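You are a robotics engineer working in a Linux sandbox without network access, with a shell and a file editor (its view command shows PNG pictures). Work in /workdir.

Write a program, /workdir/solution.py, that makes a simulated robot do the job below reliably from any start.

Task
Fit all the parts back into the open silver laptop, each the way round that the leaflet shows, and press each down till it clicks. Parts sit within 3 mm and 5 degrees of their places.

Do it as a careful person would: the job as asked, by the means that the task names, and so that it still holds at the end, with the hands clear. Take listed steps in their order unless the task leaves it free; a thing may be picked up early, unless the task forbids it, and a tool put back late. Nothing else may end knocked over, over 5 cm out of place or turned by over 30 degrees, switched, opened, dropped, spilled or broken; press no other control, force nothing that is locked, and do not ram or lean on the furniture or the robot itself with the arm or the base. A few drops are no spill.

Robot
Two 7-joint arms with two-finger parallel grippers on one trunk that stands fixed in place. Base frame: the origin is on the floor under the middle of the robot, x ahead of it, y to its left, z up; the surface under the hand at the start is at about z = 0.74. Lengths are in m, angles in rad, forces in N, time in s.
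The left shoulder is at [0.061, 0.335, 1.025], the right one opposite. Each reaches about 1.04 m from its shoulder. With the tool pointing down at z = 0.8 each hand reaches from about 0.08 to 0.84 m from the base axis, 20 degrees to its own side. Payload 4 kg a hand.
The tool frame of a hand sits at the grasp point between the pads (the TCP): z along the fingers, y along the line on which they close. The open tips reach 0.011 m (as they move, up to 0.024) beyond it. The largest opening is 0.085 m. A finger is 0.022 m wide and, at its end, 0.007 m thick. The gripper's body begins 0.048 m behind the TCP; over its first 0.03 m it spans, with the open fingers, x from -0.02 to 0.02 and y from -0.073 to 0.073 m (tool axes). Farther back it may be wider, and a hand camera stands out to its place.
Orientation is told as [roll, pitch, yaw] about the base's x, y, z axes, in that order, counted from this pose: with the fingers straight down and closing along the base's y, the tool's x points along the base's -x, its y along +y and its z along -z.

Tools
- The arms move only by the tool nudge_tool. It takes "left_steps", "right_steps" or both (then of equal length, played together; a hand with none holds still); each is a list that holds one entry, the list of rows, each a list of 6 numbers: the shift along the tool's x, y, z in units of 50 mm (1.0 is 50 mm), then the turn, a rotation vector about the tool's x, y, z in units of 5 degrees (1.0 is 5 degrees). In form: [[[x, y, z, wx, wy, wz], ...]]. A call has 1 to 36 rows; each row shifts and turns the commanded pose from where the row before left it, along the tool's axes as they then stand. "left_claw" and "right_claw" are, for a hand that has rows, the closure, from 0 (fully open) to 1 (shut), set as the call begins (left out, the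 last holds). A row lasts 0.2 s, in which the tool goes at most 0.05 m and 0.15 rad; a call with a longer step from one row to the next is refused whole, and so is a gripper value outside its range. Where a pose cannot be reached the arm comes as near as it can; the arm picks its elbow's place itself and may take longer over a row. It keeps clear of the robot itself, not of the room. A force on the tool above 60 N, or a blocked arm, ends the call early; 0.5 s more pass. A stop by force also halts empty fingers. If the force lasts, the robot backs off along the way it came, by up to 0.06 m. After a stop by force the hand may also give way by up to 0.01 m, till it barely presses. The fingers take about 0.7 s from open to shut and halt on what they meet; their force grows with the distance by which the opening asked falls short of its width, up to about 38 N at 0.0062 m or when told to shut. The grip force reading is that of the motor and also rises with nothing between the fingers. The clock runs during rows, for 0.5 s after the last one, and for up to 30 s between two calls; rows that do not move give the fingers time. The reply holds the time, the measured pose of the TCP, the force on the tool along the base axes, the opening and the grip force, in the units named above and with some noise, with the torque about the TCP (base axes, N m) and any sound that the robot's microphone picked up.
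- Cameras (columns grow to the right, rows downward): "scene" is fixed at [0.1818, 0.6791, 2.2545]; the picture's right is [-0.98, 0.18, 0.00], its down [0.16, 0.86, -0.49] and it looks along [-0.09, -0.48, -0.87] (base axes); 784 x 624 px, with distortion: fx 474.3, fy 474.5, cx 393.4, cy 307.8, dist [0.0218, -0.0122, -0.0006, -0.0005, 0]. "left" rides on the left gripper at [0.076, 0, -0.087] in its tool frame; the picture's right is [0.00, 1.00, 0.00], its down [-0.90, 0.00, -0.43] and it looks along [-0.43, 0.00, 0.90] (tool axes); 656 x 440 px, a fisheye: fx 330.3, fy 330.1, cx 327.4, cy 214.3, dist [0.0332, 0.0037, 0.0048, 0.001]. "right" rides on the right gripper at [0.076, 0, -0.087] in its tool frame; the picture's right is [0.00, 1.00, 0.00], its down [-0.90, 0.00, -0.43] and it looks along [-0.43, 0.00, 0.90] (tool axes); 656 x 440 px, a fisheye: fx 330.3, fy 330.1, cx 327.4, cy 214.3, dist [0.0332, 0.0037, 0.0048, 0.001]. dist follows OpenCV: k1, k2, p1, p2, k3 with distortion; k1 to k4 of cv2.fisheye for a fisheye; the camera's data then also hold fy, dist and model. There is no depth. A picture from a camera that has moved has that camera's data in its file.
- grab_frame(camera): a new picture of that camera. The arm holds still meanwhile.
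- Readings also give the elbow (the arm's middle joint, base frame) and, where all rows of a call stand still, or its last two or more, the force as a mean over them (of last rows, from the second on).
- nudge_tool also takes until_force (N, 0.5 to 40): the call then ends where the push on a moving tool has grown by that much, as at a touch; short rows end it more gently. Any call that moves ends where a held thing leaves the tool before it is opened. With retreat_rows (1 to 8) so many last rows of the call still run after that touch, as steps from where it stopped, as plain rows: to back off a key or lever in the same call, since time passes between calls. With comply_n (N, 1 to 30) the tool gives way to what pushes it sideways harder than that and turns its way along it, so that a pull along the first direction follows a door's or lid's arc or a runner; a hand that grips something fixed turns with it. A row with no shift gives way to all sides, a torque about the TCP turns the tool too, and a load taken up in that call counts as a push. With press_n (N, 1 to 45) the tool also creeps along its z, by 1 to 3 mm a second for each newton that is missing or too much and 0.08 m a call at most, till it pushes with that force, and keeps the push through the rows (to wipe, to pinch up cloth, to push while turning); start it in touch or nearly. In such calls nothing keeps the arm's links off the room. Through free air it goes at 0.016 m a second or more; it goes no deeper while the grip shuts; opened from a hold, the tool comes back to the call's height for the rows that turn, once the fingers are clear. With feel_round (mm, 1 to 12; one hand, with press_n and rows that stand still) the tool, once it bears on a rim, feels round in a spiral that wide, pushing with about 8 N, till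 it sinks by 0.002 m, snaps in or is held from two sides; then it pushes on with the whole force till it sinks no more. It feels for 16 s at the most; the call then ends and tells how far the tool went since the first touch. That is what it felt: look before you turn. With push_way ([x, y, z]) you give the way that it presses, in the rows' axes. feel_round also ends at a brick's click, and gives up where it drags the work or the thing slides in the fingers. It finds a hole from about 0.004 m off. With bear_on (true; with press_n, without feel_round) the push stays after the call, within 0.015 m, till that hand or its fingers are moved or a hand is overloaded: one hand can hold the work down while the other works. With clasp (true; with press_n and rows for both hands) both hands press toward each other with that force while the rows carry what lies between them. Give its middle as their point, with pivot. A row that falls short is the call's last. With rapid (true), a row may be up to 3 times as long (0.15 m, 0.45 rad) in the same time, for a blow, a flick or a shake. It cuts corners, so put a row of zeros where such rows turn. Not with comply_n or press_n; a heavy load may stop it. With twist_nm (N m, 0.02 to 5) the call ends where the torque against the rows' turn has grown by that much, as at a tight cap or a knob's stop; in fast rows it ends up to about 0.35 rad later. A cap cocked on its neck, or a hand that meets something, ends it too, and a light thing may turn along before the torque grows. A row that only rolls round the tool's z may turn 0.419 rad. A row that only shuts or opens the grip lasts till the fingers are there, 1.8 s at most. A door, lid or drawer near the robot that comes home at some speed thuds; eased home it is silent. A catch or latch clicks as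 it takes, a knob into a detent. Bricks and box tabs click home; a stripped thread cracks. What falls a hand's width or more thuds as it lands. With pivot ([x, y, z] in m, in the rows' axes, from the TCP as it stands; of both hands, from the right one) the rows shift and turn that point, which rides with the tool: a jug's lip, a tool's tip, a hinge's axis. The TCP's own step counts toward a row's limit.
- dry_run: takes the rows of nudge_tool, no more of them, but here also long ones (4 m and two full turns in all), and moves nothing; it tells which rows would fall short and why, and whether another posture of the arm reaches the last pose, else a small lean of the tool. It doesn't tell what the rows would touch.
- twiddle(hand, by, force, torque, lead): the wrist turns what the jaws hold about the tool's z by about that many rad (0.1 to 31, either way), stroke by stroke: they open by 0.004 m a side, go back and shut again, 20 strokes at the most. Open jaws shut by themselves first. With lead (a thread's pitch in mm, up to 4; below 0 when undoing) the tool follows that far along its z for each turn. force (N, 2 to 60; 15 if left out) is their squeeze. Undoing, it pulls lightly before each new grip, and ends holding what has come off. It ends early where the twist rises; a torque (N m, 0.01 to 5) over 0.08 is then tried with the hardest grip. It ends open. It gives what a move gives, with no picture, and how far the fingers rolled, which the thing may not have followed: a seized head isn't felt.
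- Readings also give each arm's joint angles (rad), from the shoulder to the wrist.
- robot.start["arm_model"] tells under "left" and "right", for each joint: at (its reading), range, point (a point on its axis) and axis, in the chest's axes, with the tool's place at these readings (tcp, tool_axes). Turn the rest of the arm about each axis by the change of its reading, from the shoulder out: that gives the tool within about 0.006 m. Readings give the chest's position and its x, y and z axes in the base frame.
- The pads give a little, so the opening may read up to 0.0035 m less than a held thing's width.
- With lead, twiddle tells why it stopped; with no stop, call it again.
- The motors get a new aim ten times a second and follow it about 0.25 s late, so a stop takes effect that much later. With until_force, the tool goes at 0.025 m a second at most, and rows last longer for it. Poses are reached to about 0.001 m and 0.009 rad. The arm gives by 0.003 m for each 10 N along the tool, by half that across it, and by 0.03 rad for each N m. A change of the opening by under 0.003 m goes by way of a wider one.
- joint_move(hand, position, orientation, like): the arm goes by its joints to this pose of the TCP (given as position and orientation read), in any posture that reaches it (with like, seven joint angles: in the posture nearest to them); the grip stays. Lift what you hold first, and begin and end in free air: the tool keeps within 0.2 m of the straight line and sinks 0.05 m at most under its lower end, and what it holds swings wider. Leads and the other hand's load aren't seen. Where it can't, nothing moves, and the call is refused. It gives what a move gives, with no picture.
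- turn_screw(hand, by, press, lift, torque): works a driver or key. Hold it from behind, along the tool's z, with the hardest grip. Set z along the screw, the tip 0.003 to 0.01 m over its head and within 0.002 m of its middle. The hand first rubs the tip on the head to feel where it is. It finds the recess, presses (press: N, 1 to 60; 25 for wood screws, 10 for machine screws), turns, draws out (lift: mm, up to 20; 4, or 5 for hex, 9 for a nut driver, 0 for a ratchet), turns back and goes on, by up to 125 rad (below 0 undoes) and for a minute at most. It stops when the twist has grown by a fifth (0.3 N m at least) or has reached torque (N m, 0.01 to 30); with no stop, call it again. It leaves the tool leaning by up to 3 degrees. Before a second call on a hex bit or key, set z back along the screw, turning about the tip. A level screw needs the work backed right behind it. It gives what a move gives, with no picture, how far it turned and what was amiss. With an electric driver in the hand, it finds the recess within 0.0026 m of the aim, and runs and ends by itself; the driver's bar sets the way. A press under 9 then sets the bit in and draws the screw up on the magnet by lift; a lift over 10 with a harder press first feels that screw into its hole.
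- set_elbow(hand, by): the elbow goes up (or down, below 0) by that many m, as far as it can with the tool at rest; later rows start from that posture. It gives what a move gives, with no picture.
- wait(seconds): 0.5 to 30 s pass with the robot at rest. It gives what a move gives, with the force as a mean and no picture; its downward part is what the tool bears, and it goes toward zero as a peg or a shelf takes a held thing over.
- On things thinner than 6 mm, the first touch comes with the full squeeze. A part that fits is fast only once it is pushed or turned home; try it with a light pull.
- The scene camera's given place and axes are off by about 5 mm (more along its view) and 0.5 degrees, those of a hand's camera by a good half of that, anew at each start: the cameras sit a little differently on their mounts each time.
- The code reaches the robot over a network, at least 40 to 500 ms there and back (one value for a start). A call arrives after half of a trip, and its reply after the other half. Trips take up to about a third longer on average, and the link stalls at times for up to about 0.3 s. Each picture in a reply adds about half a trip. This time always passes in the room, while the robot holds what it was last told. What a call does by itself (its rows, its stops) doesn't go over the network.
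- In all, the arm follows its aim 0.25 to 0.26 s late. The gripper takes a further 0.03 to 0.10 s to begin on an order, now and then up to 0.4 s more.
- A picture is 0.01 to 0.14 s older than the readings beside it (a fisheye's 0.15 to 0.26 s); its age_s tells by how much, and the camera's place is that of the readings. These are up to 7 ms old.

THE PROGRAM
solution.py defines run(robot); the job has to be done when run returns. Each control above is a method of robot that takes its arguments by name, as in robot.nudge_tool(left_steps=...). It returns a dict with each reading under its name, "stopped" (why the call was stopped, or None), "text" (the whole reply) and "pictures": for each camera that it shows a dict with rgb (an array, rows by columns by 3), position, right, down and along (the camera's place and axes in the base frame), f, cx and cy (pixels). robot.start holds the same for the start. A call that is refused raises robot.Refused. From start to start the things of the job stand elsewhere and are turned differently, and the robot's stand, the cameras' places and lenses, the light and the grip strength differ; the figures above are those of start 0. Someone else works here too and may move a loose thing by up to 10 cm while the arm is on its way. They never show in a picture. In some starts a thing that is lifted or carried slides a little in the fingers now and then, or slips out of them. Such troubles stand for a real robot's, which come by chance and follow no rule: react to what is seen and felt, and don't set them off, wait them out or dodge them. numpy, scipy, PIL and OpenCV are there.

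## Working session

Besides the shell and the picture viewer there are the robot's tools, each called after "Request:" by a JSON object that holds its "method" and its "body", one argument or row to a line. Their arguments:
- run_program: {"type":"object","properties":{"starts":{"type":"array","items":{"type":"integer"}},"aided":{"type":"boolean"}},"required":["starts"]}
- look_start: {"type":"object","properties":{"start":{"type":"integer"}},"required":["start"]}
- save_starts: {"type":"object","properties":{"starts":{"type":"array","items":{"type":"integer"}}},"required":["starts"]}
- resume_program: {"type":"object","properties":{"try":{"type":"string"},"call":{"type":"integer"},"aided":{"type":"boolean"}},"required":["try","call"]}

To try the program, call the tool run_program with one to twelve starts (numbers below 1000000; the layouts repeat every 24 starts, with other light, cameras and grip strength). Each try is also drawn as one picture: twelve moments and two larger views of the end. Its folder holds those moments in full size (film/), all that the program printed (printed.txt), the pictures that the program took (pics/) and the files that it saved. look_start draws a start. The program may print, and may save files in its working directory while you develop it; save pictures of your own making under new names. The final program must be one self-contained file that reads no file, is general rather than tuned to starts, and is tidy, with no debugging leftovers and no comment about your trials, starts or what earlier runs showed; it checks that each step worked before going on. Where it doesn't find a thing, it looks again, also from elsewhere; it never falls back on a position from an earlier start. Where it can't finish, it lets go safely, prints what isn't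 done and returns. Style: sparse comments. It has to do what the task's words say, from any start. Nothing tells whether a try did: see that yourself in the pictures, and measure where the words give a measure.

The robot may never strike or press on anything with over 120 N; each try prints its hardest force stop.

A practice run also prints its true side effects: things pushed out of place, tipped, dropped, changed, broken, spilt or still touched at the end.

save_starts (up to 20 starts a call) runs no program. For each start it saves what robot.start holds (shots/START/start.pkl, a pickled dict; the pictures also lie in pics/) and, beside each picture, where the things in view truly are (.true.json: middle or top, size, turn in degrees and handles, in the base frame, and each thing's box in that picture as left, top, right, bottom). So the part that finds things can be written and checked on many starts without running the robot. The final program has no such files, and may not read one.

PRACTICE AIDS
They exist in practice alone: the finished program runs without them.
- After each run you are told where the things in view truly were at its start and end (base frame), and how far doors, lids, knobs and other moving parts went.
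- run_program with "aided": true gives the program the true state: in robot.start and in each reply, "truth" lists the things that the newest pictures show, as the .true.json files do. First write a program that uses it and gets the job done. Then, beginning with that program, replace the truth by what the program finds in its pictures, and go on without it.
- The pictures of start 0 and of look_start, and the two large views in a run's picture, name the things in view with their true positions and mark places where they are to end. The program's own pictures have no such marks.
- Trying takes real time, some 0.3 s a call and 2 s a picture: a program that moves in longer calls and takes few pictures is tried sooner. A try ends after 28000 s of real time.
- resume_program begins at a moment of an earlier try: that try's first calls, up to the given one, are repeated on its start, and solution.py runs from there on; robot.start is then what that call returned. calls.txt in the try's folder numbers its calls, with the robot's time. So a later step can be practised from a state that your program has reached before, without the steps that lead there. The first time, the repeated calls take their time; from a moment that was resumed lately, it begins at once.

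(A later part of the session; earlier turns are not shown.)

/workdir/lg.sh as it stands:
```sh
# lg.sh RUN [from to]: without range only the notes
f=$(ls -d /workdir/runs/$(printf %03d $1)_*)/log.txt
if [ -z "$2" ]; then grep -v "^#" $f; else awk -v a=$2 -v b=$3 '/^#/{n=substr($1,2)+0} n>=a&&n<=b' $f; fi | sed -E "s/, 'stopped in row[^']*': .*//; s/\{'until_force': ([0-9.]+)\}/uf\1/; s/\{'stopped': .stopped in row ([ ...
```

```bash
cd /workdir; sh lg.sh 8
```

```text
  find_laptop True [504.9,-141.9,740.0,-0.8]
  find_laptop True [507.2,-138.5,740.0,-0.5]
  calibrate right [2.3,-0.1,-2.8,-3.1,-2.6,-1.7] [0.98 0.95 0.89] [506.4,-138.9,740.0,-0.8]
  find_laptop True [508.0,-137.2,740.0,-1.1]
  calibrate left [-1.6,0.4,1.9,-4.5,7.0,3.9] [0.97 0.89 0.93] [506.5,-138.4,74-0.0,-1.1]
  recognise fan r=0.42 0.95 [449.3,116.3,74-0.0,38.9] [([0.449,0.117,0.745],39.0,0,0.74)]
  recognise heat pipe r=0.42 0.98 [688.7,132.9,74-0.0,-65.5] [([0.689,0.134,0.744],-65.0,0,0.74)]
  recognise ram board r=0.42 0.79 [490.3,-346.8,754.0,-109.6] [([0.49,-0.346,0.756],-109.0,0,0.754)]
  recognise clock cell r=0.42 0.98 [566.7,-401.4,74-0.0,60.0] [([0.561,-0.403,0.757],-109.0,0,0.754)]
  recognise wifi module r=0.42 0.83 [582.3,-354.6,740.0,-107.2] [([0.577,-0.358,0.756],-109.0,0,0.754)]
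  recognise charging board r=0.42 0.88 [544.4,-451.1,754.0,-108.9] [([0.545,-0.451,0.76],-109.0,0,0.754)]
  recognise port board r=0.42 0.84 [465.4,-423.1,754.0,-109.4] [([0.466,-0.423,0.758],-109.0,0,0.754)]
  recognise disk r=0.42 0.96 [684.9,-329.6,740.0,123.0] [([0.685,-0.329,0.744],123.0,0,0.74)]
  recognise speaker r=0.42 0.86 [430.8,29.8,74-0.0,8.5] [([0.431,0.03,0.745],-171.0,0,0.74),([0.513,0.245,0.745],-107.0,0,0.74)]
  recognise speaker r=0.42 0.84 [513.9,245.0,74-0.0,72.6] [([0.431,0.03,0.745],-171.0,0,0.74),([0.513,0.245,0.745],-107.0,0,0.74)]
  recognise battery r=0.42 0.92 [888.9,121.4,74-0.0,103.7] [([0.89,0.124,0.745],104.0,0,0.74)]
  prepare leaflet [796.9,-218.8,74-0.0,-2.2]
  next_move == fan insert left cost 0.1 w=56 frame [23.7,180.0] to [393.1,-212.3,750.7,-1.1]
  recognise fan r=0.02 0.91 [449.6,117.2,741.0,-0.2,-0.5,39.0] [([0.449,0.117,0.745],39.0,0,0.74)]
  grasp w=0.0561 [0.8,-0.0,24.0,180.0]
  check_hold 0.86 0.86 [1.5,0.1,24.8,-180.0]
  track_laptop 0.90 [506.7,-138.8,74-0.0,-1.1]
  lower clicks 1 [0.2,-0.5,0.6,0.1,0.0,0.2]
  install fan done at call 35 t=98.4
  next_move == heat pipe insert left cost 0.8 w=8 frame [0.0,34.0,26.9,180.0] to [417.2,-189.1,754.6,-1.1]
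  recognise heat pipe r=0.02 0.98 [689.4,134.2,74-0.0,-65.5] [([0.689,0.134,0.744],-65.0,0,0.74)]
  grasp w=0.008 [0.5,34.0,27.4,180.0]
  check_hold 0.94 0.94 [0.5,34.1,26.8,-179.9]
  track_laptop 0.92 [506.5,-139.0,74-0.0,-1.1]
  lower clicks 2 [-0.3,0.1,0.7,-0.0,0.1,-0.1]
  install heat pipe done at call 50 t=123.9
  next_move == ram board insert right cost 1.0 w=30 frame [21.6,0.0] to [469.0,-112.3,756.8,-1.1]
  recognise ram board r=0.02 0.91 [490.5,-347.0,754.0,-109.6] [([0.49,-0.346,0.756],-109.0,0,0.754)]
  grasp w=0.0299 [0.3,0.0,22.1,0.0]
  check_hold 0.86 0.86 [-0.5,-0.5,22.0,0.6]
  track_laptop 1.00 [506.8,-138.8,74-0.0,-1.0]
  lower clicks 0 [0.1,-0.0,2.2,-0.1,-0.0,-0.1]
  press True
  install ram board done at call 63 t=152.8
  next_move == clock cell insert right cost 0.7 w=20.4 frame [25.2,180.0] to [597.7,-204.4,752.8,-1.0]
  recognise clock cell r=0.02 0.96 [561.6,-403.6,754.0,0.0] [([0.561,-0.403,0.757],-109.0,0,0.754)]
  grasp w=0.0207 [-0.5,0.0,25.7,180.0]
  check_hold 0.64 0.65 [-0.1,0.5,25.6,180.0]
  track_laptop 0.99 [506.4,-138.9,74-0.0,-0.9]
  lower clicks 1 [-0.3,-0.3,1.9,-0.3,0.0,-0.2]
  press True
  install clock cell done at call 75 t=177.4
  next_move == wifi module insert right cost 0.5 w=27 frame [21.3,-90.0] to [551.5,-201.6,754.6,-0.9]
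  recognise wifi module r=0.02 0.77 [577.3,-358.1,754.0,-108.5] [([0.577,-0.358,0.756],-109.0,0,0.754)]
  grasp w=0.0266 [0.0,0.4,21.5,-90.0]
  check_hold 0.66 0.65 [-0.4,0.2,21.3,-90.0]
  track_laptop 0.95 [506.8,-138.8,740.0,-0.9]
  lower clicks 2 [0.5,0.3,4.7,0.2,-0.1,-0.1]
  press True
  install wifi module done at call 89 t=204.2
  next_move == charging board insert right cost 1.1 w=13.2 frame [4.2,0.0,29.4,0.0] to [656.1,-121.1,753.6,-0.9]
  recognise charging board r=0.02 0.95 [545.1,-451.4,753.2,-0.3,0.6,-109.6] [([0.545,-0.45,0.76],-109.0,0,0.754)]
  grasp w=0.0133 [4.1,0.0,29.1,0.0]
  check_hold 0.78 0.81 [4.4,-0.5,29.0,0.1]
  track_laptop 0.99 [506.6,-138.2,74-0.0,-0.9]
  lower clicks 4 [0.3,-0.1,-0.6,-0.2,0.0,-0.1]
  install charging board done at call 101 t=225.5
  next_move == port board insert right cost 2.4 w=36 frame [6.5,0.0,26.0,180.0] to [652.7,-196.5,753.6,-0.9]
  recognise port board r=0.02 0.70 [465.3,-422.7,754.0,-109.4] [([0.466,-0.423,0.758],-109.0,0,0.754)]
  grasp w=0.0357 [6.0,0.0,25.7,180.0]
  check_hold 0.62 0.62 [6.5,0.5,25.6,-179.9]
  track_laptop 0.98 [506.5,-138.8,74-0.0,-1.0]
  lower clicks 5 [0.1,0.1,0.2,0.2,0.0,0.3]
  install port board done at call 114 t=253.2
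  next_move == disk insert right cost 0.9 w=54 frame [22.7,180.0] to [586.6,-132.2,751.5,-1.0]
  recognise disk r=0.02 0.94 [685.6,-328.7,740.0,123.0] [([0.685,-0.329,0.744],123.0,0,0.74)]
  grasp w=0.0541 [-0.4,0.0,23.2,180.0]
  check_hold 0.89 0.89 [-0.5,0.5,23.8,179.9]
  track_laptop 0.99 [506.5,-138.0,74-0.0,-1.5]
  lower clicks 6 [0.4,-0.0,0.9,0.1,-0.2,0.1]
  install disk done at call 124 t=275.9
  next_move == speaker insert right cost 0.4 w=22 frame [26.6,180.0] to [376.7,-48.6,750.6,-1.5]
  recognise speaker r=0.02 0.93 [431.3,29.6,74-0.0,8.8] [([0.431,0.03,0.745],-171.0,0,0.74),([0.513,0.245,0.745],-107.0,0,0.74)]
  grasp w=0.0219 [-0.2,0.0,26.7,180.0]
  check_hold 0.90 0.90 [0.4,0.4,26.7,-180.0]
  track_laptop 0.92 [505.5,-140.1,74-0.0,-1.4]
  lower clicks 7 [-0.2,-0.5,0.4,-0.4]
  install speaker done at call 135 t=295.8
  next_move == speaker insert left cost 0.5 w=22 frame [26.6,0.0] to [639.6,-57.3,750.6,178.6]
  recognise speaker r=0.02 0.93 [513.5,245.7,740.0,72.9] [([0.376,-0.051,0.756],178.0,0,0.751),([0.513,0.245,0.745],-107.0,0,0.74)]
  grasp w=0.0219 [0.5,0.0,26.6,0.0]
  check_hold 0.87 0.88 [0.7,-0.1,26.7,0.1]
  track_laptop 0.58 [505.5,-140.1,74-0.0,-1.4]
  find_laptop False False
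  find_laptop False False
  find_laptop False False
  !! advance the laptop is no longer seen
  !! set_down stopped in row 14 (left hand): the held thing left the tool; the commanded pose is now the measured one
  recognise speaker r=0.16 0.94 [538.6,52.9,740.0,120.9] [([0.376,-0.051,0.756],178.0,0,0.751),([0.539,0.052,0.745],-59.0,0,0.74)]
  next_move == speaker insert right cost 0.6 w=22 frame [26.6,180.0] to [639.6,-57.3,750.6,-1.4]
  recognise speaker r=0.02 0.95 [538.8,53.0,741.5,-0.4,-1.2,120.8] [([0.376,-0.051,0.756],178.0,0,0.751),([0.539,0.052,0.745],-59.0,0,0.74)]
  grasp w=0.022 [-0.8,0.0,26.3,180.0]
  check_hold 0.89 0.89 [-0.7,0.5,26.8,-179.9]
  track_laptop 1.00 [506.3,-138.9,74-0.0,-0.8]
  lower clicks 8 [0.3,0.0,1.3,0.2,0.2,0.0]
  install speaker done at call 164 t=352.4
  next_move == battery rake left cost 7.0 w=70.0 frame [-0.0,-40.7,22.9,0.0,40.0,90.0] to [766.0,91.4,761.0,-0.0,8.0,-166.3]
  recognise battery r=0.02 0.52 [903.6,133.6,753.3,0.1,0.6,91.3] [([0.89,0.124,0.745],104.0,0,0.74)]
  recognise battery r=0.13 0.39 [918.5,119.4,752.7,-0.4,-0.6,-74.4] [([0.89,0.124,0.745],104.0,0,0.74)]
  recognise battery r=0.16 0.95 [890.2,124.2,74-0.0,103.4] [([0.89,0.124,0.745],104.0,0,0.74)]
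  next_move == battery rake left cost 7.0 w=70.0 frame [-0.0,-40.7,22.9,0.0,40.0,90.0] to [767.2,94.8,761.0,-0.0,8.0,-166.6]
  recognise battery r=0.02 0.48 [915.5,124.0,754.3,-0.3,-0.1,-76.5] [([0.89,0.124,0.745],104.0,0,0.74)]
  recognise battery r=0.13 0.46 [915.0,119.3,740.0,-76.4] [([0.89,0.124,0.745],104.0,0,0.74)]
  recognise battery r=0.16 0.95 [890.2,124.3,74-0.0,103.5] [([0.89,0.124,0.745],104.0,0,0.74)]
  next_move == battery rake left cost 7.0 w=70.0 frame [-0.0,-40.7,22.9,0.0,40.0,90.0] to [767.2,94.8,761.0,-0.0,8.0,-166.5]
  recognise battery r=0.02 0.49 [915.9,125.0,754.5,-0.7,-0.1,-76.4] [([0.89,0.124,0.745],104.0,0,0.74)]
  recognise battery r=0.13 0.41 [914.5,119.8,740.0,-79.9] [([0.89,0.124,0.745],104.0,0,0.74)]
  recognise battery r=0.16 0.95 [890.6,124.5,74-0.0,103.4] [([0.89,0.124,0.745],104.0,0,0.74)]
  next_move == battery rake left cost 7.0 w=70.0 frame [-0.0,-40.7,22.9,0.0,40.0,90.0] to [767.6,95.2,761.0,-0.0,8.0,-166.6]
  recognise battery r=0.02 0.49 [916.2,124.9,754.2,-0.4,-0.1,-76.6] [([0.89,0.124,0.745],104.0,0,0.74)]
  recognise battery r=0.13 0.47 [915.1,119.7,74-0.0,-80.4] [([0.89,0.124,0.745],104.0,0,0.74)]
  recognise battery r=0.16 0.95 [890.7,124.6,740.0,-0.4,-0.5,103.5] [([0.89,0.124,0.745],104.0,0,0.74)]
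  next_move == battery rake left cost 7.0 w=70.0 frame [-0.0,-40.7,22.9,0.0,40.0,90.0] to [767.6,94.7,760.1,-0.5,8.4,-166.5]
  recognise battery r=0.02 0.46 [914.4,118.7,74-0.0,-80.2] [([0.89,0.124,0.745],104.0,0,0.74)]
  recognise battery r=0.13 0.46 [914.4,118.7,74-0.0,-80.2] [([0.89,0.124,0.745],104.0,0,0.74)]
  !! advance it was not seen clearly
  recognise battery r=0.16 0.95 [890.7,124.9,740.3,-0.4,-0.5,103.6] [([0.89,0.124,0.745],104.0,0,0.74)]
  next_move == battery rake left cost 7.0 w=70.0 frame [-0.0,-40.7,22.9,0.0,40.0,90.0] to [767.6,95.1,760.5,-0.5,8.4,-166.5]
  recognise battery r=0.02 0.48 [916.8,116.7,753.5,-0.2,1.2,-77.4] [([0.89,0.124,0.745],104.0,0,0.74)]
  recognise battery r=0.13 0.43 [914.3,118.6,74-0.0,-80.4] [([0.89,0.124,0.745],104.0,0,0.74)]
  recognise battery r=0.16 0.95 [890.2,124.4,74-0.0,103.4] [([0.89,0.124,0.745],104.0,0,0.74)]
  next_move == battery rake left cost 7.0 w=70.0 frame [-0.0,-40.7,22.9,0.0,40.0,90.0] to [767.2,95.0,761.0,-0.0,8.0,-166.6]
  recognise battery r=0.02 0.45 [914.2,118.7,740.0,-80.0] [([0.89,0.124,0.745],104.0,0,0.74)]
  recognise battery r=0.13 0.45 [914.2,118.7,740.0,-80.0] [([0.89,0.124,0.745],104.0,0,0.74)]
  recognise battery r=0.16 0.95 [890.3,124.9,74-0.0,103.5] [([0.89,0.124,0.745],104.0,0,0.74)]
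  next_move == battery rake left cost 7.0 w=70.0 frame [-0.0,-40.7,22.9,0.0,40.0,90.0] to [767.3,95.4,761.0,-0.0,8.0,-166.5]
  recognise battery r=0.02 0.43 [914.3,118.7,740.0,-80.1] [([0.89,0.124,0.745],104.0,0,0.74)]
  recognise battery r=0.13 0.43 [914.3,118.7,740.0,-80.1] [([0.89,0.124,0.745],104.0,0,0.74)]
  recognise battery r=0.16 0.95 [890.5,124.8,74-0.0,103.4] [([0.89,0.124,0.745],104.0,0,0.74)]
  next_move == battery rake left cost 7.0 w=70.0 frame [-0.0,-40.7,22.9,0.0,40.0,90.0] to [767.5,95.5,761.0,-0.0,8.0,-166.6]
  recognise battery r=0.02 0.48 [915.7,124.9,754.0,-0.3,-0.1,-76.4] [([0.89,0.124,0.745],104.0,0,0.74)]
  recognise battery r=0.13 0.46 [914.5,119.6,740.0,-79.7] [([0.89,0.124,0.745],104.0,0,0.74)]
  recognise battery r=0.16 0.95 [890.5,124.4,74-0.0,103.4] [([0.89,0.124,0.745],104.0,0,0.74)]
  next_move == battery rake left cost 7.0 w=70.0 frame [-0.0,-40.7,22.9,0.0,40.0,90.0] to [767.5,95.0,761.0,-0.0,8.0,-166.6]
  recognise battery r=0.02 0.50 [916.8,117.4,752.7,-0.1,0.8,-76.8] [([0.89,0.124,0.745],104.0,0,0.74)]
  recognise battery r=0.13 0.43 [914.3,118.6,740.0,-80.3] [([0.89,0.124,0.745],104.0,0,0.74)]
  !! advance it was not seen clearly
  recognise battery r=0.16 0.95 [890.7,124.3,74-0.0,103.4] [([0.89,0.124,0.745],104.0,0,0.74)]
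  next_move == battery rake left cost 7.0 w=70.0 frame [-0.0,-40.7,22.9,0.0,40.0,90.0] to [767.6,94.9,761.0,-0.0,8.0,-166.6]
  recognise battery r=0.02 0.47 [915.5,124.1,754.4,-0.5,-0.2,-76.4] [([0.89,0.124,0.745],104.0,0,0.74)]
  recognise battery r=0.13 0.45 [914.4,118.7,74-0.0,-80.5] [([0.89,0.124,0.745],104.0,0,0.74)]
  recognise battery r=0.16 0.95 [890.5,124.9,739.7,-0.0,-0.5,103.6] [([0.89,0.124,0.745],104.0,0,0.74)]
  next_move == battery rake left cost 7.0 w=70.0 frame [-0.0,-40.7,22.9,0.0,40.0,90.0] to [767.5,95.0,760.6,-0.5,8.0,-166.5]
  recognise battery r=0.02 0.48 [915.6,124.6,754.2,-0.4,-0.2,-76.4] [([0.89,0.124,0.745],104.0,0,0.74)]
  recognise battery r=0.13 0.41 [913.9,119.6,740.0,-77.8] [([0.89,0.124,0.745],104.0,0,0.74)]
  recognise battery r=0.16 0.95 [890.3,124.6,74-0.0,103.5] [([0.89,0.124,0.745],104.0,0,0.74)]
  next_move == battery rake left cost 7.0 w=70.0 frame [-0.0,-40.7,22.9,0.0,40.0,90.0] to [767.3,95.1,761.0,-0.0,8.0,-166.5]
  recognise battery r=0.02 0.44 [914.2,118.9,740.0,-80.3] [([0.89,0.124,0.745],104.0,0,0.74)]
  recognise battery r=0.13 0.44 [914.2,118.9,740.0,-80.3] [([0.89,0.124,0.745],104.0,0,0.74)]
  recognise battery r=0.16 0.95 [890.5,124.7,74-0.0,103.4] [([0.89,0.124,0.745],104.0,0,0.74)]
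  next_move == battery rake left cost 7.0 w=70.0 frame [-0.0,-40.7,22.9,0.0,40.0,90.0] to [767.5,95.2,761.0,-0.0,8.0,-166.6]
  recognise battery r=0.02 0.46 [914.1,118.7,740.0,-80.0] [([0.89,0.124,0.745],104.0,0,0.74)]
  recognise battery r=0.13 0.46 [914.1,118.7,740.0,-80.0] [([0.89,0.124,0.745],104.0,0,0.74)]
  recognise battery r=0.16 0.95 [890.6,125.3,74-0.0,103.5] [([0.89,0.124,0.745],104.0,0,0.74)]
  next_move == battery rake left cost 7.0 w=70.0 frame [-0.0,-40.7,22.9,0.0,40.0,90.0] to [767.6,95.9,761.0,-0.0,8.0,-166.5]
  recognise battery r=0.02 0.46 [914.4,119.3,74-0.0,-80.1] [([0.89,0.124,0.745],104.0,0,0.74)]
  recognise battery r=0.13 0.46 [914.4,119.3,74-0.0,-80.1] [([0.89,0.124,0.745],104.0,0,0.74)]
  !! advance it was not seen clearly
  recognise battery r=0.16 0.95 [889.8,124.7,74-0.0,103.4] [([0.89,0.124,0.745],104.0,0,0.74)]
  next_move == battery rake left cost 7.0 w=70.0 frame [-0.0,-40.7,22.9,0.0,40.0,90.0] to [766.8,95.3,761.0,-0.0,8.0,-166.6]
  recognise battery r=0.02 0.44 [913.2,118.7,740.0,-77.9] [([0.89,0.124,0.745],104.0,0,0.74)]
  recognise battery r=0.13 0.44 [913.2,118.7,740.0,-77.9] [([0.89,0.124,0.745],104.0,0,0.74)]
  recognise battery r=0.16 0.95 [890.2,124.1,74-0.0,103.4] [([0.89,0.124,0.745],104.0,0,0.74)]
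  next_move == battery rake left cost 7.0 w=70.0 frame [-0.0,-40.7,22.9,0.0,40.0,90.0] to [767.2,94.7,761.0,-0.0,8.0,-166.6]
  recognise battery r=0.02 0.42 [914.2,118.7,740.0,-79.5] [([0.89,0.124,0.745],104.0,0,0.74)]
  recognise battery r=0.13 0.42 [914.2,118.7,740.0,-79.5] [([0.89,0.124,0.745],104.0,0,0.74)]
  recognise battery r=0.16 0.95 [890.4,124.2,74-0.0,103.4] [([0.89,0.124,0.745],104.0,0,0.74)]
  next_move == battery rake left cost 7.0 w=70.0 frame [-0.0,-40.7,22.9,0.0,40.0,90.0] to [767.4,94.9,761.0,-0.0,8.0,-166.6]
  recognise battery r=0.02 0.49 [915.4,124.2,754.2,-0.4,-0.1,-76.4] [([0.89,0.124,0.745],104.0,0,0.74)]
  recognise battery r=0.13 0.46 [914.3,119.0,74-0.0,-80.1] [([0.89,0.124,0.745],104.0,0,0.74)]
  recognise battery r=0.16 0.95 [890.4,124.7,74-0.0,103.4] [([0.89,0.124,0.745],104.0,0,0.74)]
  next_move == battery rake left cost 7.0 w=70.0 frame [-0.0,-40.7,22.9,0.0,40.0,90.0] to [767.3,95.3,761.0,-0.0,8.0,-166.6]
  recognise battery r=0.02 0.48 [915.6,124.5,754.1,-0.5,-0.3,-76.3] [([0.89,0.124,0.745],104.0,0,0.74)]
  recognise battery r=0.13 0.48 [915.6,124.5,754.1,-0.5,-0.3,-76.3] [([0.89,0.124,0.745],104.0,0,0.74)]
  recognise battery r=0.16 0.96 [890.1,125.2,739.8,-0.1,-0.5,103.5] [([0.89,0.124,0.745],104.0,0,0.74)]
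  next_move == battery rake left cost 7.0 w=70.0 frame [-0.0,-40.7,22.9,0.0,40.0,90.0] to [767.1,95.3,760.6,-0.5,8.1,-166.5]
  recognise battery r=0.02 0.45 [914.1,118.9,740.0,-80.1] [([0.89,0.124,0.745],104.0,0,0.74)]
  recognise battery r=0.13 0.45 [914.1,118.9,740.0,-80.1] [([0.89,0.124,0.745],104.0,0,0.74)]
  !! advance it was not seen clearly
  recognise battery r=0.16 0.95 [890.5,124.4,74-0.0,103.4] [([0.89,0.124,0.745],104.0,0,0.74)]
< truncated lines 187-205 >
...40.0,-80.5] [([0.89,0.124,0.745],104.0,0,0.74)]
  !! advance it was not seen clearly
  recognise battery r=0.16 0.95 [890.4,124.3,74-0.0,103.4] [([0.89,0.124,0.745],104.0,0,0.74)]
  next_move == battery rake left cost 7.0 w=70.0 frame [-0.0,-40.7,22.9,0.0,40.0,90.0] to [767.4,95.0,761.0,-0.0,8.0,-166.6]
  recognise battery r=0.02 0.46 [916.5,116.5,751.9,-0.2,-0.0,-78.1] [([0.89,0.124,0.745],104.0,0,0.74)]
  recognise battery r=0.13 0.44 [914.4,117.9,740.0,-80.5] [([0.89,0.124,0.745],104.0,0,0.74)]
  recognise battery r=0.16 0.95 [890.3,124.5,74-0.0,103.4] [([0.89,0.124,0.745],104.0,0,0.74)]
  next_move == battery rake left cost 7.0 w=70.0 frame [-0.0,-40.7,22.9,0.0,40.0,90.0] to [767.3,95.1,761.0,-0.0,8.0,-166.6]
  recognise battery r=0.02 0.48 [916.8,117.3,752.4,-0.0,0.7,-76.7] [([0.89,0.124,0.745],104.0,0,0.74)]
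  recognise battery r=0.13 0.42 [914.2,118.7,740.0,-80.0] [([0.89,0.124,0.745],104.0,0,0.74)]
  recognise battery r=0.16 0.95 [890.6,124.4,74-0.0,103.5] [([0.89,0.124,0.745],104.0,0,0.74)]
  next_move == battery rake left cost 7.0 w=70.0 frame [-0.0,-40.7,22.9,0.0,40.0,90.0] to [767.6,94.9,761.0,-0.0,8.0,-166.5]
  recognise battery r=0.02 0.47 [915.6,124.3,755.1,-0.6,-0.1,-76.4] [([0.89,0.124,0.745],104.0,0,0.74)]
  recognise battery r=0.13 0.46 [914.2,118.8,740.0,-80.4] [([0.89,0.124,0.745],104.0,0,0.74)]
  recognise battery r=0.16 0.95 [890.7,124.7,740.2,-0.2,-0.5,103.6] [([0.89,0.124,0.745],104.0,0,0.74)]
  next_move == battery rake left cost 7.0 w=70.0 frame [-0.0,-40.7,22.9,0.0,40.0,90.0] to [767.7,94.8,760.8,-0.5,8.2,-166.5]
  recognise battery r=0.02 0.44 [914.0,118.8,740.0,-79.6] [([0.89,0.124,0.745],104.0,0,0.74)]
  recognise battery r=0.13 0.44 [914.0,118.8,740.0,-79.6] [([0.89,0.124,0.745],104.0,0,0.74)]
  recognise battery r=0.16 0.95 [890.5,124.1,74-0.0,103.5] [([0.89,0.124,0.745],104.0,0,0.74)]
  next_move == battery rake left cost 7.0 w=70.0 frame [-0.0,-40.7,22.9,0.0,40.0,90.0] to [767.5,94.7,761.0,-0.0,8.0,-166.5]
  recognise battery r=0.02 0.45 [914.4,118.8,74-0.0,-80.2] [([0.89,0.124,0.745],104.0,0,0.74)]
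  recognise battery r=0.13 0.45 [914.4,118.8,74-0.0,-80.2] [([0.89,0.124,0.745],104.0,0,0.74)]
  !! advance it was not seen clearly
  recognise battery r=0.16 0.95 [890.5,124.2,740.4,-0.4,-0.4,103.5] [([0.89,0.124,0.745],104.0,0,0.74)]
  next_move == battery rake left cost 7.0 w=70.0 frame [-0.0,-40.7,22.9,0.0,40.0,90.0] to [767.4,94.4,760.6,-0.4,8.4,-166.5]
  recognise battery r=0.02 0.44 [916.8,116.5,752.3,-0.2,0.4,-78.0] [([0.89,0.124,0.745],104.0,0,0.74)]
  recognise battery r=0.13 0.41 [918.5,118.1,752.6,0.1,-0.3,-74.7] [([0.89,0.124,0.745],104.0,0,0.74)]
  recognise battery r=0.16 0.95 [890.4,124.3,74-0.0,103.4] [([0.89,0.124,0.745],104.0,0,0.74)]
  next_move == battery rake left cost 7.0 w=70.0 frame [-0.0,-40.7,22.9,0.0,40.0,90.0] to [767.4,94.9,761.0,-0.0,8.0,-166.6]
  recognise battery r=0.02 0.43 [913.9,118.9,740.0,-79.3] [([0.89,0.124,0.745],104.0,0,0.74)]
  recognise battery r=0.13 0.43 [913.9,118.9,740.0,-79.3] [([0.89,0.124,0.745],104.0,0,0.74)]
  recognise battery r=0.16 0.95 [890.5,124.2,74-0.0,103.4] [([0.89,0.124,0.745],104.0,0,0.74)]
  next_move == battery rake left cost 7.0 w=70.0 frame [-0.0,-40.7,22.9,0.0,40.0,90.0] to [767.5,94.8,761.0,-0.0,8.0,-166.6]
  recognise battery r=0.02 0.45 [914.7,118.2,740.0,-80.1] [([0.89,0.124,0.745],104.0,0,0.74)]
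  recognise battery r=0.13 0.45 [914.7,118.2,740.0,-80.1] [([0.89,0.124,0.745],104.0,0,0.74)]
  recognise battery r=0.16 0.95 [890.7,124.6,74-0.0,103.5] [([0.89,0.124,0.745],104.0,0,0.74)]
  next_move == battery rake left cost 7.0 w=70.0 frame [-0.0,-40.7,22.9,0.0,40.0,90.0] to [767.7,95.2,761.0,-0.0,8.0,-166.5]
  recognise battery r=0.02 0.43 [914.2,118.8,740.0,-79.7] [([0.89,0.124,0.745],104.0,0,0.74)]
  recognise battery r=0.13 0.43 [914.2,118.8,740.0,-79.7] [([0.89,0.124,0.745],104.0,0,0.74)]
  recognise battery r=0.16 0.95 [890.5,123.9,74-0.0,103.5] [([0.89,0.124,0.745],104.0,0,0.74)]
  next_move == battery rake left cost 7.0 w=70.0 frame [-0.0,-40.7,22.9,0.0,40.0,90.0] to [767.5,94.4,761.0,-0.0,8.0,-166.5]
  recognise battery r=0.02 0.48 [915.4,123.8,754.4,-0.4,-0.1,-76.4] [([0.89,0.124,0.745],104.0,0,0.74)]
  recognise battery r=0.13 0.48 [914.1,118.5,740.0,-80.0] [([0.89,0.124,0.745],104.0,0,0.74)]
  !! advance it was not seen clearly
  recognise battery r=0.16 0.95 [890.5,124.0,740.5,-0.3,-0.5,103.5] [([0.89,0.124,0.745],104.0,0,0.74)]
  next_move == battery rake left cost 7.0 w=70.0 frame [-0.0,-40.7,22.9,0.0,40.0,90.0] to [767.5,94.2,760.8,-0.5,8.3,-166.5]
  recognise battery r=0.02 0.47 [915.7,124.8,754.1,-0.5,-0.2,-76.4] [([0.89,0.124,0.745],104.0,0,0.74)]
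  recognise battery r=0.13 0.44 [914.3,119.7,740.0,-79.2] [([0.89,0.124,0.745],104.0,0,0.74)]
  recognise battery r=0.16 0.95 [890.4,124.4,739.9,-0.2,-0.5,103.6] [([0.89,0.124,0.745],104.0,0,0.74)]
  next_move == battery rake left cost 7.0 w=70.0 frame [-0.0,-40.7,22.9,0.0,40.0,90.0] to [767.4,94.5,760.5,-0.5,8.2,-166.4]
  recognise battery r=0.02 0.45 [914.1,118.5,740.0,-80.4] [([0.89,0.124,0.745],104.0,0,0.74)]
  recognise battery r=0.13 0.45 [914.1,118.5,740.0,-80.4] [([0.89,0.124,0.745],104.0,0,0.74)]
  recognise battery r=0.16 0.95 [890.3,124.6,74-0.0,103.5] [([0.89,0.124,0.745],104.0,0,0.74)]
  next_move == battery rake left cost 7.0 w=70.0 frame [-0.0,-40.7,22.9,0.0,40.0,90.0] to [767.3,95.1,761.0,-0.0,8.0,-166.5]
  recognise battery r=0.02 0.45 [914.4,118.4,740.0,-80.2] [([0.89,0.124,0.745],104.0,0,0.74)]
  recognise battery r=0.13 0.45 [914.4,118.4,740.0,-80.2] [([0.89,0.124,0.745],104.0,0,0.74)]
  recognise battery r=0.16 0.95 [890.3,124.5,74-0.0,103.5] [([0.89,0.124,0.745],104.0,0,0.74)]
  next_move == battery rake left cost 7.0 w=70.0 frame [-0.0,-40.7,22.9,0.0,40.0,90.0] to [767.3,95.1,761.0,-0.0,8.0,-166.5]
  recognise battery r=0.02 0.46 [916.6,117.1,752.5,0.0,0.8,-76.7] [([0.89,0.124,0.745],104.0,0,0.74)]
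  recognise battery r=0.13 0.42 [914.0,118.4,740.0,-79.8] [([0.89,0.124,0.745],104.0,0,0.74)]
  recognise battery r=0.16 0.95 [890.7,124.1,740.1,-0.3,-0.5,103.5] [([0.89,0.124,0.745],104.0,0,0.74)]
  next_move == battery rake left cost 7.0 w=70.0 frame [-0.0,-40.7,22.9,0.0,40.0,90.0] to [767.7,94.3,760.5,-0.5,8.3,-166.5]
  recognise battery r=0.02 0.47 [915.5,124.4,754.4,-0.4,-0.1,-76.3] [([0.89,0.124,0.745],104.0,0,0.74)]
  recognise battery r=0.13 0.43 [914.6,119.2,74-0.0,-80.8] [([0.89,0.124,0.745],104.0,0,0.74)]
  !! advance it was not seen clearly
  recognise battery r=0.16 0.95 [890.7,124.7,739.8,-0.3,-0.4,103.5] [([0.89,0.124,0.745],104.0,0,0.74)]
  next_move == battery rake left cost 7.0 w=70.0 frame [-0.0,-40.7,22.9,0.0,40.0,90.0] to [767.7,94.9,760.2,-0.4,8.3,-166.5]
  recognise battery r=0.02 0.48 [915.7,124.7,754.2,-0.3,-0.1,-76.4] [([0.89,0.124,0.745],104.0,0,0.74)]
  recognise battery r=0.13 0.44 [914.4,119.4,740.0,-79.4] [([0.89,0.124,0.745],104.0,0,0.74)]
  recognise battery r=0.16 0.95 [890.3,124.3,74-0.0,103.4] [([0.89,0.124,0.745],104.0,0,0.74)]
  next_move == battery rake left cost 7.0 w=70.0 frame [-0.0,-40.7,22.9,0.0,40.0,90.0] to [767.3,94.9,761.0,-0.0,8.0,-166.6]
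  recognise battery r=0.02 0.46 [913.9,118.8,740.0,-79.3] [([0.89,0.124,0.745],104.0,0,0.74)]
  recognise battery r=0.13 0.46 [913.9,118.8,740.0,-79.3] [([0.89,0.124,0.745],104.0,0,0.74)]
  recognise battery r=0.16 0.96 [890.4,124.6,739.4,-0.2,-0.5,103.5] [([0.89,0.124,0.745],104.0,0,0.74)]
  next_move == battery rake left cost 7.0 w=70.0 frame [-0.0,-40.7,22.9,0.0,40.0,90.0] to [767.4,94.8,760.0,-0.5,8.2,-166.5]
  recognise battery r=0.02 0.49 [915.3,123.9,754.2,-0.4,-0.3,-76.5] [([0.89,0.124,0.745],104.0,0,0.74)]
  recognise battery r=0.13 0.43 [913.8,118.7,740.0,-79.5] [([0.89,0.124,0.745],104.0,0,0.74)]
  recognise battery r=0.16 0.95 [890.3,124.6,74-0.0,103.4] [([0.89,0.124,0.745],104.0,0,0.74)]
  next_move == battery rake left cost 7.0 w=70.0 frame [-0.0,-40.7,22.9,0.0,40.0,90.0] to [767.2,95.3,761.0,-0.0,8.0,-166.6]
  recognise battery r=0.02 0.45 [914.2,118.9,740.0,-80.2] [([0.89,0.124,0.745],104.0,0,0.74)]
  recognise battery r=0.13 0.45 [914.2,118.9,740.0,-80.2] [([0.89,0.124,0.745],104.0,0,0.74)]
  recognise battery r=0.16 0.95 [890.5,124.6,74-0.0,103.4] [([0.89,0.124,0.745],104.0,0,0.74)]
  next_move == battery rake left cost 7.0 w=70.0 frame [-0.0,-40.7,22.9,0.0,40.0,90.0] to [767.5,95.2,761.0,-0.0,8.0,-166.6]
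  recognise battery r=0.02 0.47 [914.4,118.8,74-0.0,-80.5] [([0.89,0.124,0.745],104.0,0,0.74)]
  recognise battery r=0.13 0.47 [914.4,118.8,74-0.0,-80.5] [([0.89,0.124,0.745],104.0,0,0.74)]
  !! advance it was not seen clearly
  recognise battery r=0.16 0.95 [890.5,124.5,74-0.0,103.5] [([0.89,0.124,0.745],104.0,0,0.74)]
  next_move == battery rake left cost 7.0 w=70.0 frame [-0.0,-40.7,22.9,0.0,40.0,90.0] to [767.5,95.1,761.0,-0.0,8.0,-166.5]
  recognise battery r=0.02 0.48 [915.3,124.4,754.4,-0.3,-0.2,-76.5] [([0.89,0.124,0.745],104.0,0,0.74)]
  recognise battery r=0.13 0.43 [913.8,119.1,740.0,-79.4] [([0.89,0.124,0.745],104.0,0,0.74)]
  recognise battery r=0.16 0.95 [890.7,124.6,74-0.0,103.5] [([0.89,0.124,0.745],104.0,0,0.74)]
  next_move == battery rake left cost 7.0 w=70.0 frame [-0.0,-40.7,22.9,0.0,40.0,90.0] to [767.7,95.1,761.0,-0.0,8.0,-166.5]
  recognise battery r=0.02 0.45 [914.1,118.7,740.0,-80.0] [([0.89,0.124,0.745],104.0,0,0.74)]
  recognise battery r=0.13 0.45 [914.1,118.7,740.0,-80.0] [([0.89,0.124,0.745],104.0,0,0.74)]
  recognise battery r=0.16 0.95 [890.3,123.7,74-0.0,103.4] [([0.89,0.124,0.745],104.0,0,0.74)]
  next_move == battery rake left cost 7.0 w=70.0 frame [-0.0,-40.7,22.9,0.0,40.0,90.0] to [767.2,94.4,761.0,-0.0,8.0,-166.6]
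  recognise battery r=0.02 0.43 [913.6,118.6,740.0,-78.4] [([0.89,0.124,0.745],104.0,0,0.74)]
  recognise battery r=0.13 0.43 [913.6,118.6,740.0,-78.4] [([0.89,0.124,0.745],104.0,0,0.74)]
  recognise battery r=0.16 0.95 [890.3,124.7,74-0.0,103.4] [([0.89,0.124,0.745],104.0,0,0.74)]
  next_move == battery rake left cost 7.0 w=70.0 frame [-0.0,-40.7,22.9,0.0,40.0,90.0] to [767.3,95.3,761.0,-0.0,8.0,-166.6]
  recognise battery r=0.02 0.45 [914.0,118.7,740.0,-79.7] [([0.89,0.124,0.745],104.0,0,0.74)]
  recognise battery r=0.13 0.45 [914.0,118.7,740.0,-79.7] [([0.89,0.124,0.745],104.0,0,0.74)]
  recognise battery r=0.16 0.95 [890.4,124.5,74-0.0,103.4] [([0.89,0.124,0.745],104.0,0,0.74)]
  next_move == battery rake left cost 7.0 w=70.0 frame [-0.0,-40.7,22.9,0.0,40.0,90.0] to [767.4,95.1,761.0,-0.0,8.0,-166.6]
  recognise battery r=0.02 0.47 [914.4,118.8,740.0,-80.3] [([0.89,0.124,0.745],104.0,0,0.74)]
  recognise battery r=0.13 0.47 [914.4,118.8,740.0,-80.3] [([0.89,0.124,0.745],104.0,0,0.74)]
  !! advance it was not seen clearly
  recognise battery r=0.16 0.95 [890.3,124.9,739.2,-0.2,-0.5,103.6] [([0.89,0.124,0.745],104.0,0,0.74)]
  next_move == battery rake left cost 7.0 w=70.0 frame [-0.0,-40.7,22.9,0.0,40.0,90.0] to [767.4,94.9,759.7,-0.5,8.2,-166.4]
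  recognise battery r=0.02 0.48 [913.7,119.6,740.0,-77.9] [([0.89,0.124,0.745],104.0,0,0.74)]
  recognise battery r=0.13 0.48 [913.7,119.6,740.0,-77.9] [([0.89,0.124,0.745],104.0,0,0.74)]
  recognise battery r=0.16 0.95 [890.6,124.3,74-0.0,103.4] [([0.89,0.124,0.745],104.0,0,0.74)]
  next_move == battery rake left cost 7.0 w=70.0 frame [-0.0,-40.7,22.9,0.0,40.0,90.0] to [767.5,94.9,761.0,-0.0,8.0,-166.6]
  recognise battery r=0.02 0.47 [915.4,124.4,754.4,-0.5,-0.2,-76.4] [([0.89,0.124,0.745],104.0,0,0.74)]
  recognise battery r=0.13 0.44 [914.1,118.9,740.0,-80.2] [([0.89,0.124,0.745],104.0,0,0.74)]
  recognise battery r=0.16 0.95 [890.5,124.3,74-0.0,103.5] [([0.89,0.124,0.745],104.0,0,0.74)]
  next_move == battery rake left cost 7.0 w=70.0 frame [-0.0,-40.7,22.9,0.0,40.0,90.0] to [767.4,94.9,761.0,-0.0,8.0,-166.5]
  recognise battery r=0.02 0.40 [914.3,118.3,740.0,-78.6] [([0.89,0.124,0.745],104.0,0,0.74)]
  recognise battery r=0.13 0.40 [914.3,118.3,740.0,-78.6] [([0.89,0.124,0.745],104.0,0,0.74)]
  recognise battery r=0.16 0.96 [891.0,124.9,740.1,-0.5,-0.6,103.6] [([0.89,0.124,0.745],104.0,0,0.74)]
  next_move == battery rake left cost 7.0 w=70.0 frame [-0.0,-40.7,22.9,0.0,40.0,90.0] to [767.9,95.0,760.1,-0.6,8.5,-166.5]
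  recognise battery r=0.02 0.48 [916.8,116.1,753.0,-0.1,0.9,-76.9] [([0.89,0.124,0.745],104.0,0,0.74)]
  recognise battery r=0.13 0.48 [916.8,116.1,753.0,-0.1,0.9,-76.9] [([0.89,0.124,0.745],104.0,0,0.74)]
  recognise battery r=0.16 0.95 [890.6,124.5,74-0.0,103.5] [([0.89,0.124,0.745],104.0,0,0.74)]
  next_move == battery rake left cost 7.0 w=70.0 frame [-0.0,-40.7,22.9,0.0,40.0,90.0] to [767.5,95.1,761.0,-0.0,8.0,-166.5]
  recognise battery r=0.02 0.43 [914.3,118.7,740.0,-79.8] [([0.89,0.124,0.745],104.0,0,0.74)]
  recognise battery r=0.13 0.43 [914.3,118.7,740.0,-79.8] [([0.89,0.124,0.745],104.0,0,0.74)]
  !! advance it was not seen clearly
  recognise battery r=0.16 0.96 [890.4,124.7,739.9,-0.2,-0.6,103.5] [([0.89,0.124,0.745],104.0,0,0.74)]
  next_move == battery rake left cost 7.0 w=70.0 frame [-0.0,-40.7,22.9,0.0,40.0,90.0] to [767.4,94.9,760.4,-0.6,8.2,-166.5]
  recognise battery r=0.02 0.47 [914.2,118.9,74-0.0,-80.3] [([0.89,0.124,0.745],104.0,0,0.74)]
  recognise battery r=0.13 0.47 [914.2,118.9,74-0.0,-80.3] [([0.89,0.124,0.745],104.0,0,0.74)]
  recognise battery r=0.16 0.95 [890.3,124.7,74-0.0,103.4] [([0.89,0.124,0.745],104.0,0,0.74)]
  next_move == battery rake left cost 7.0 w=70.0 frame [-0.0,-40.7,22.9,0.0,40.0,90.0] to [767.3,95.3,761.0,-0.0,8.0,-166.6]
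  recognise battery r=0.02 0.41 [914.0,118.4,740.0,-79.9] [([0.89,0.124,0.745],104.0,0,0.74)]
  recognise battery r=0.13 0.41 [914.0,118.4,740.0,-79.9] [([0.89,0.124,0.745],104.0,0,0.74)]
  recognise battery r=0.16 0.95 [890.9,124.9,74-0.0,103.4] [([0.89,0.124,0.745],104.0,0,0.74)]
  next_move == battery rake left cost 7.0 w=70.0 frame [-0.0,-40.7,22.9,0.0,40.0,90.0] to [767.8,95.5,761.0,-0.0,8.0,-166.6]
  recognise battery r=0.02 0.48 [916.8,117.0,753.2,-0.2,1.1,-76.9] [([0.89,0.124,0.745],104.0,0,0.74)]
  recognise battery r=0.13 0.45 [914.5,118.8,74-0.0,-80.5] [([0.89,0.124,0.745],104.0,0,0.74)]
  recognise battery r=0.16 0.95 [890.5,124.2,74-0.0,103.4] [([0.89,0.124,0.745],104.0,0,0.74)]
  next_move == battery rake left cost 7.0 w=70.0 frame [-0.0,-40.7,22.9,0.0,40.0,90.0] to [767.5,94.8,761.0,-0.0,8.0,-166.6]
  recognise battery r=0.02 0.49 [915.6,124.7,754.2,-0.4,-0.1,-76.4] [([0.89,0.124,0.745],104.0,0,0.74)]
  recognise battery r=0.13 0.44 [914.8,119.4,74-0.0,-81.1] [([0.89,0.124,0.745],104.0,0,0.74)]
  recognise battery r=0.16 0.95 [890.7,123.9,74-0.0,103.4] [([0.89,0.124,0.745],104.0,0,0.74)]
  next_move == battery rake left cost 7.0 w=70.0 frame [-0.0,-40.7,22.9,0.0,40.0,90.0] to [767.7,94.5,761.0,-0.0,8.0,-166.6]
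  recognise battery r=0.02 0.46 [915.6,124.3,754.3,-0.4,-0.2,-76.5] [([0.89,0.124,0.745],104.0,0,0.74)]
  recognise battery r=0.13 0.45 [915.1,119.2,74-0.0,-80.2] [([0.89,0.124,0.745],104.0,0,0.74)]
  !! advance it was not seen clearly
  !! install the battery could not be fitted
```

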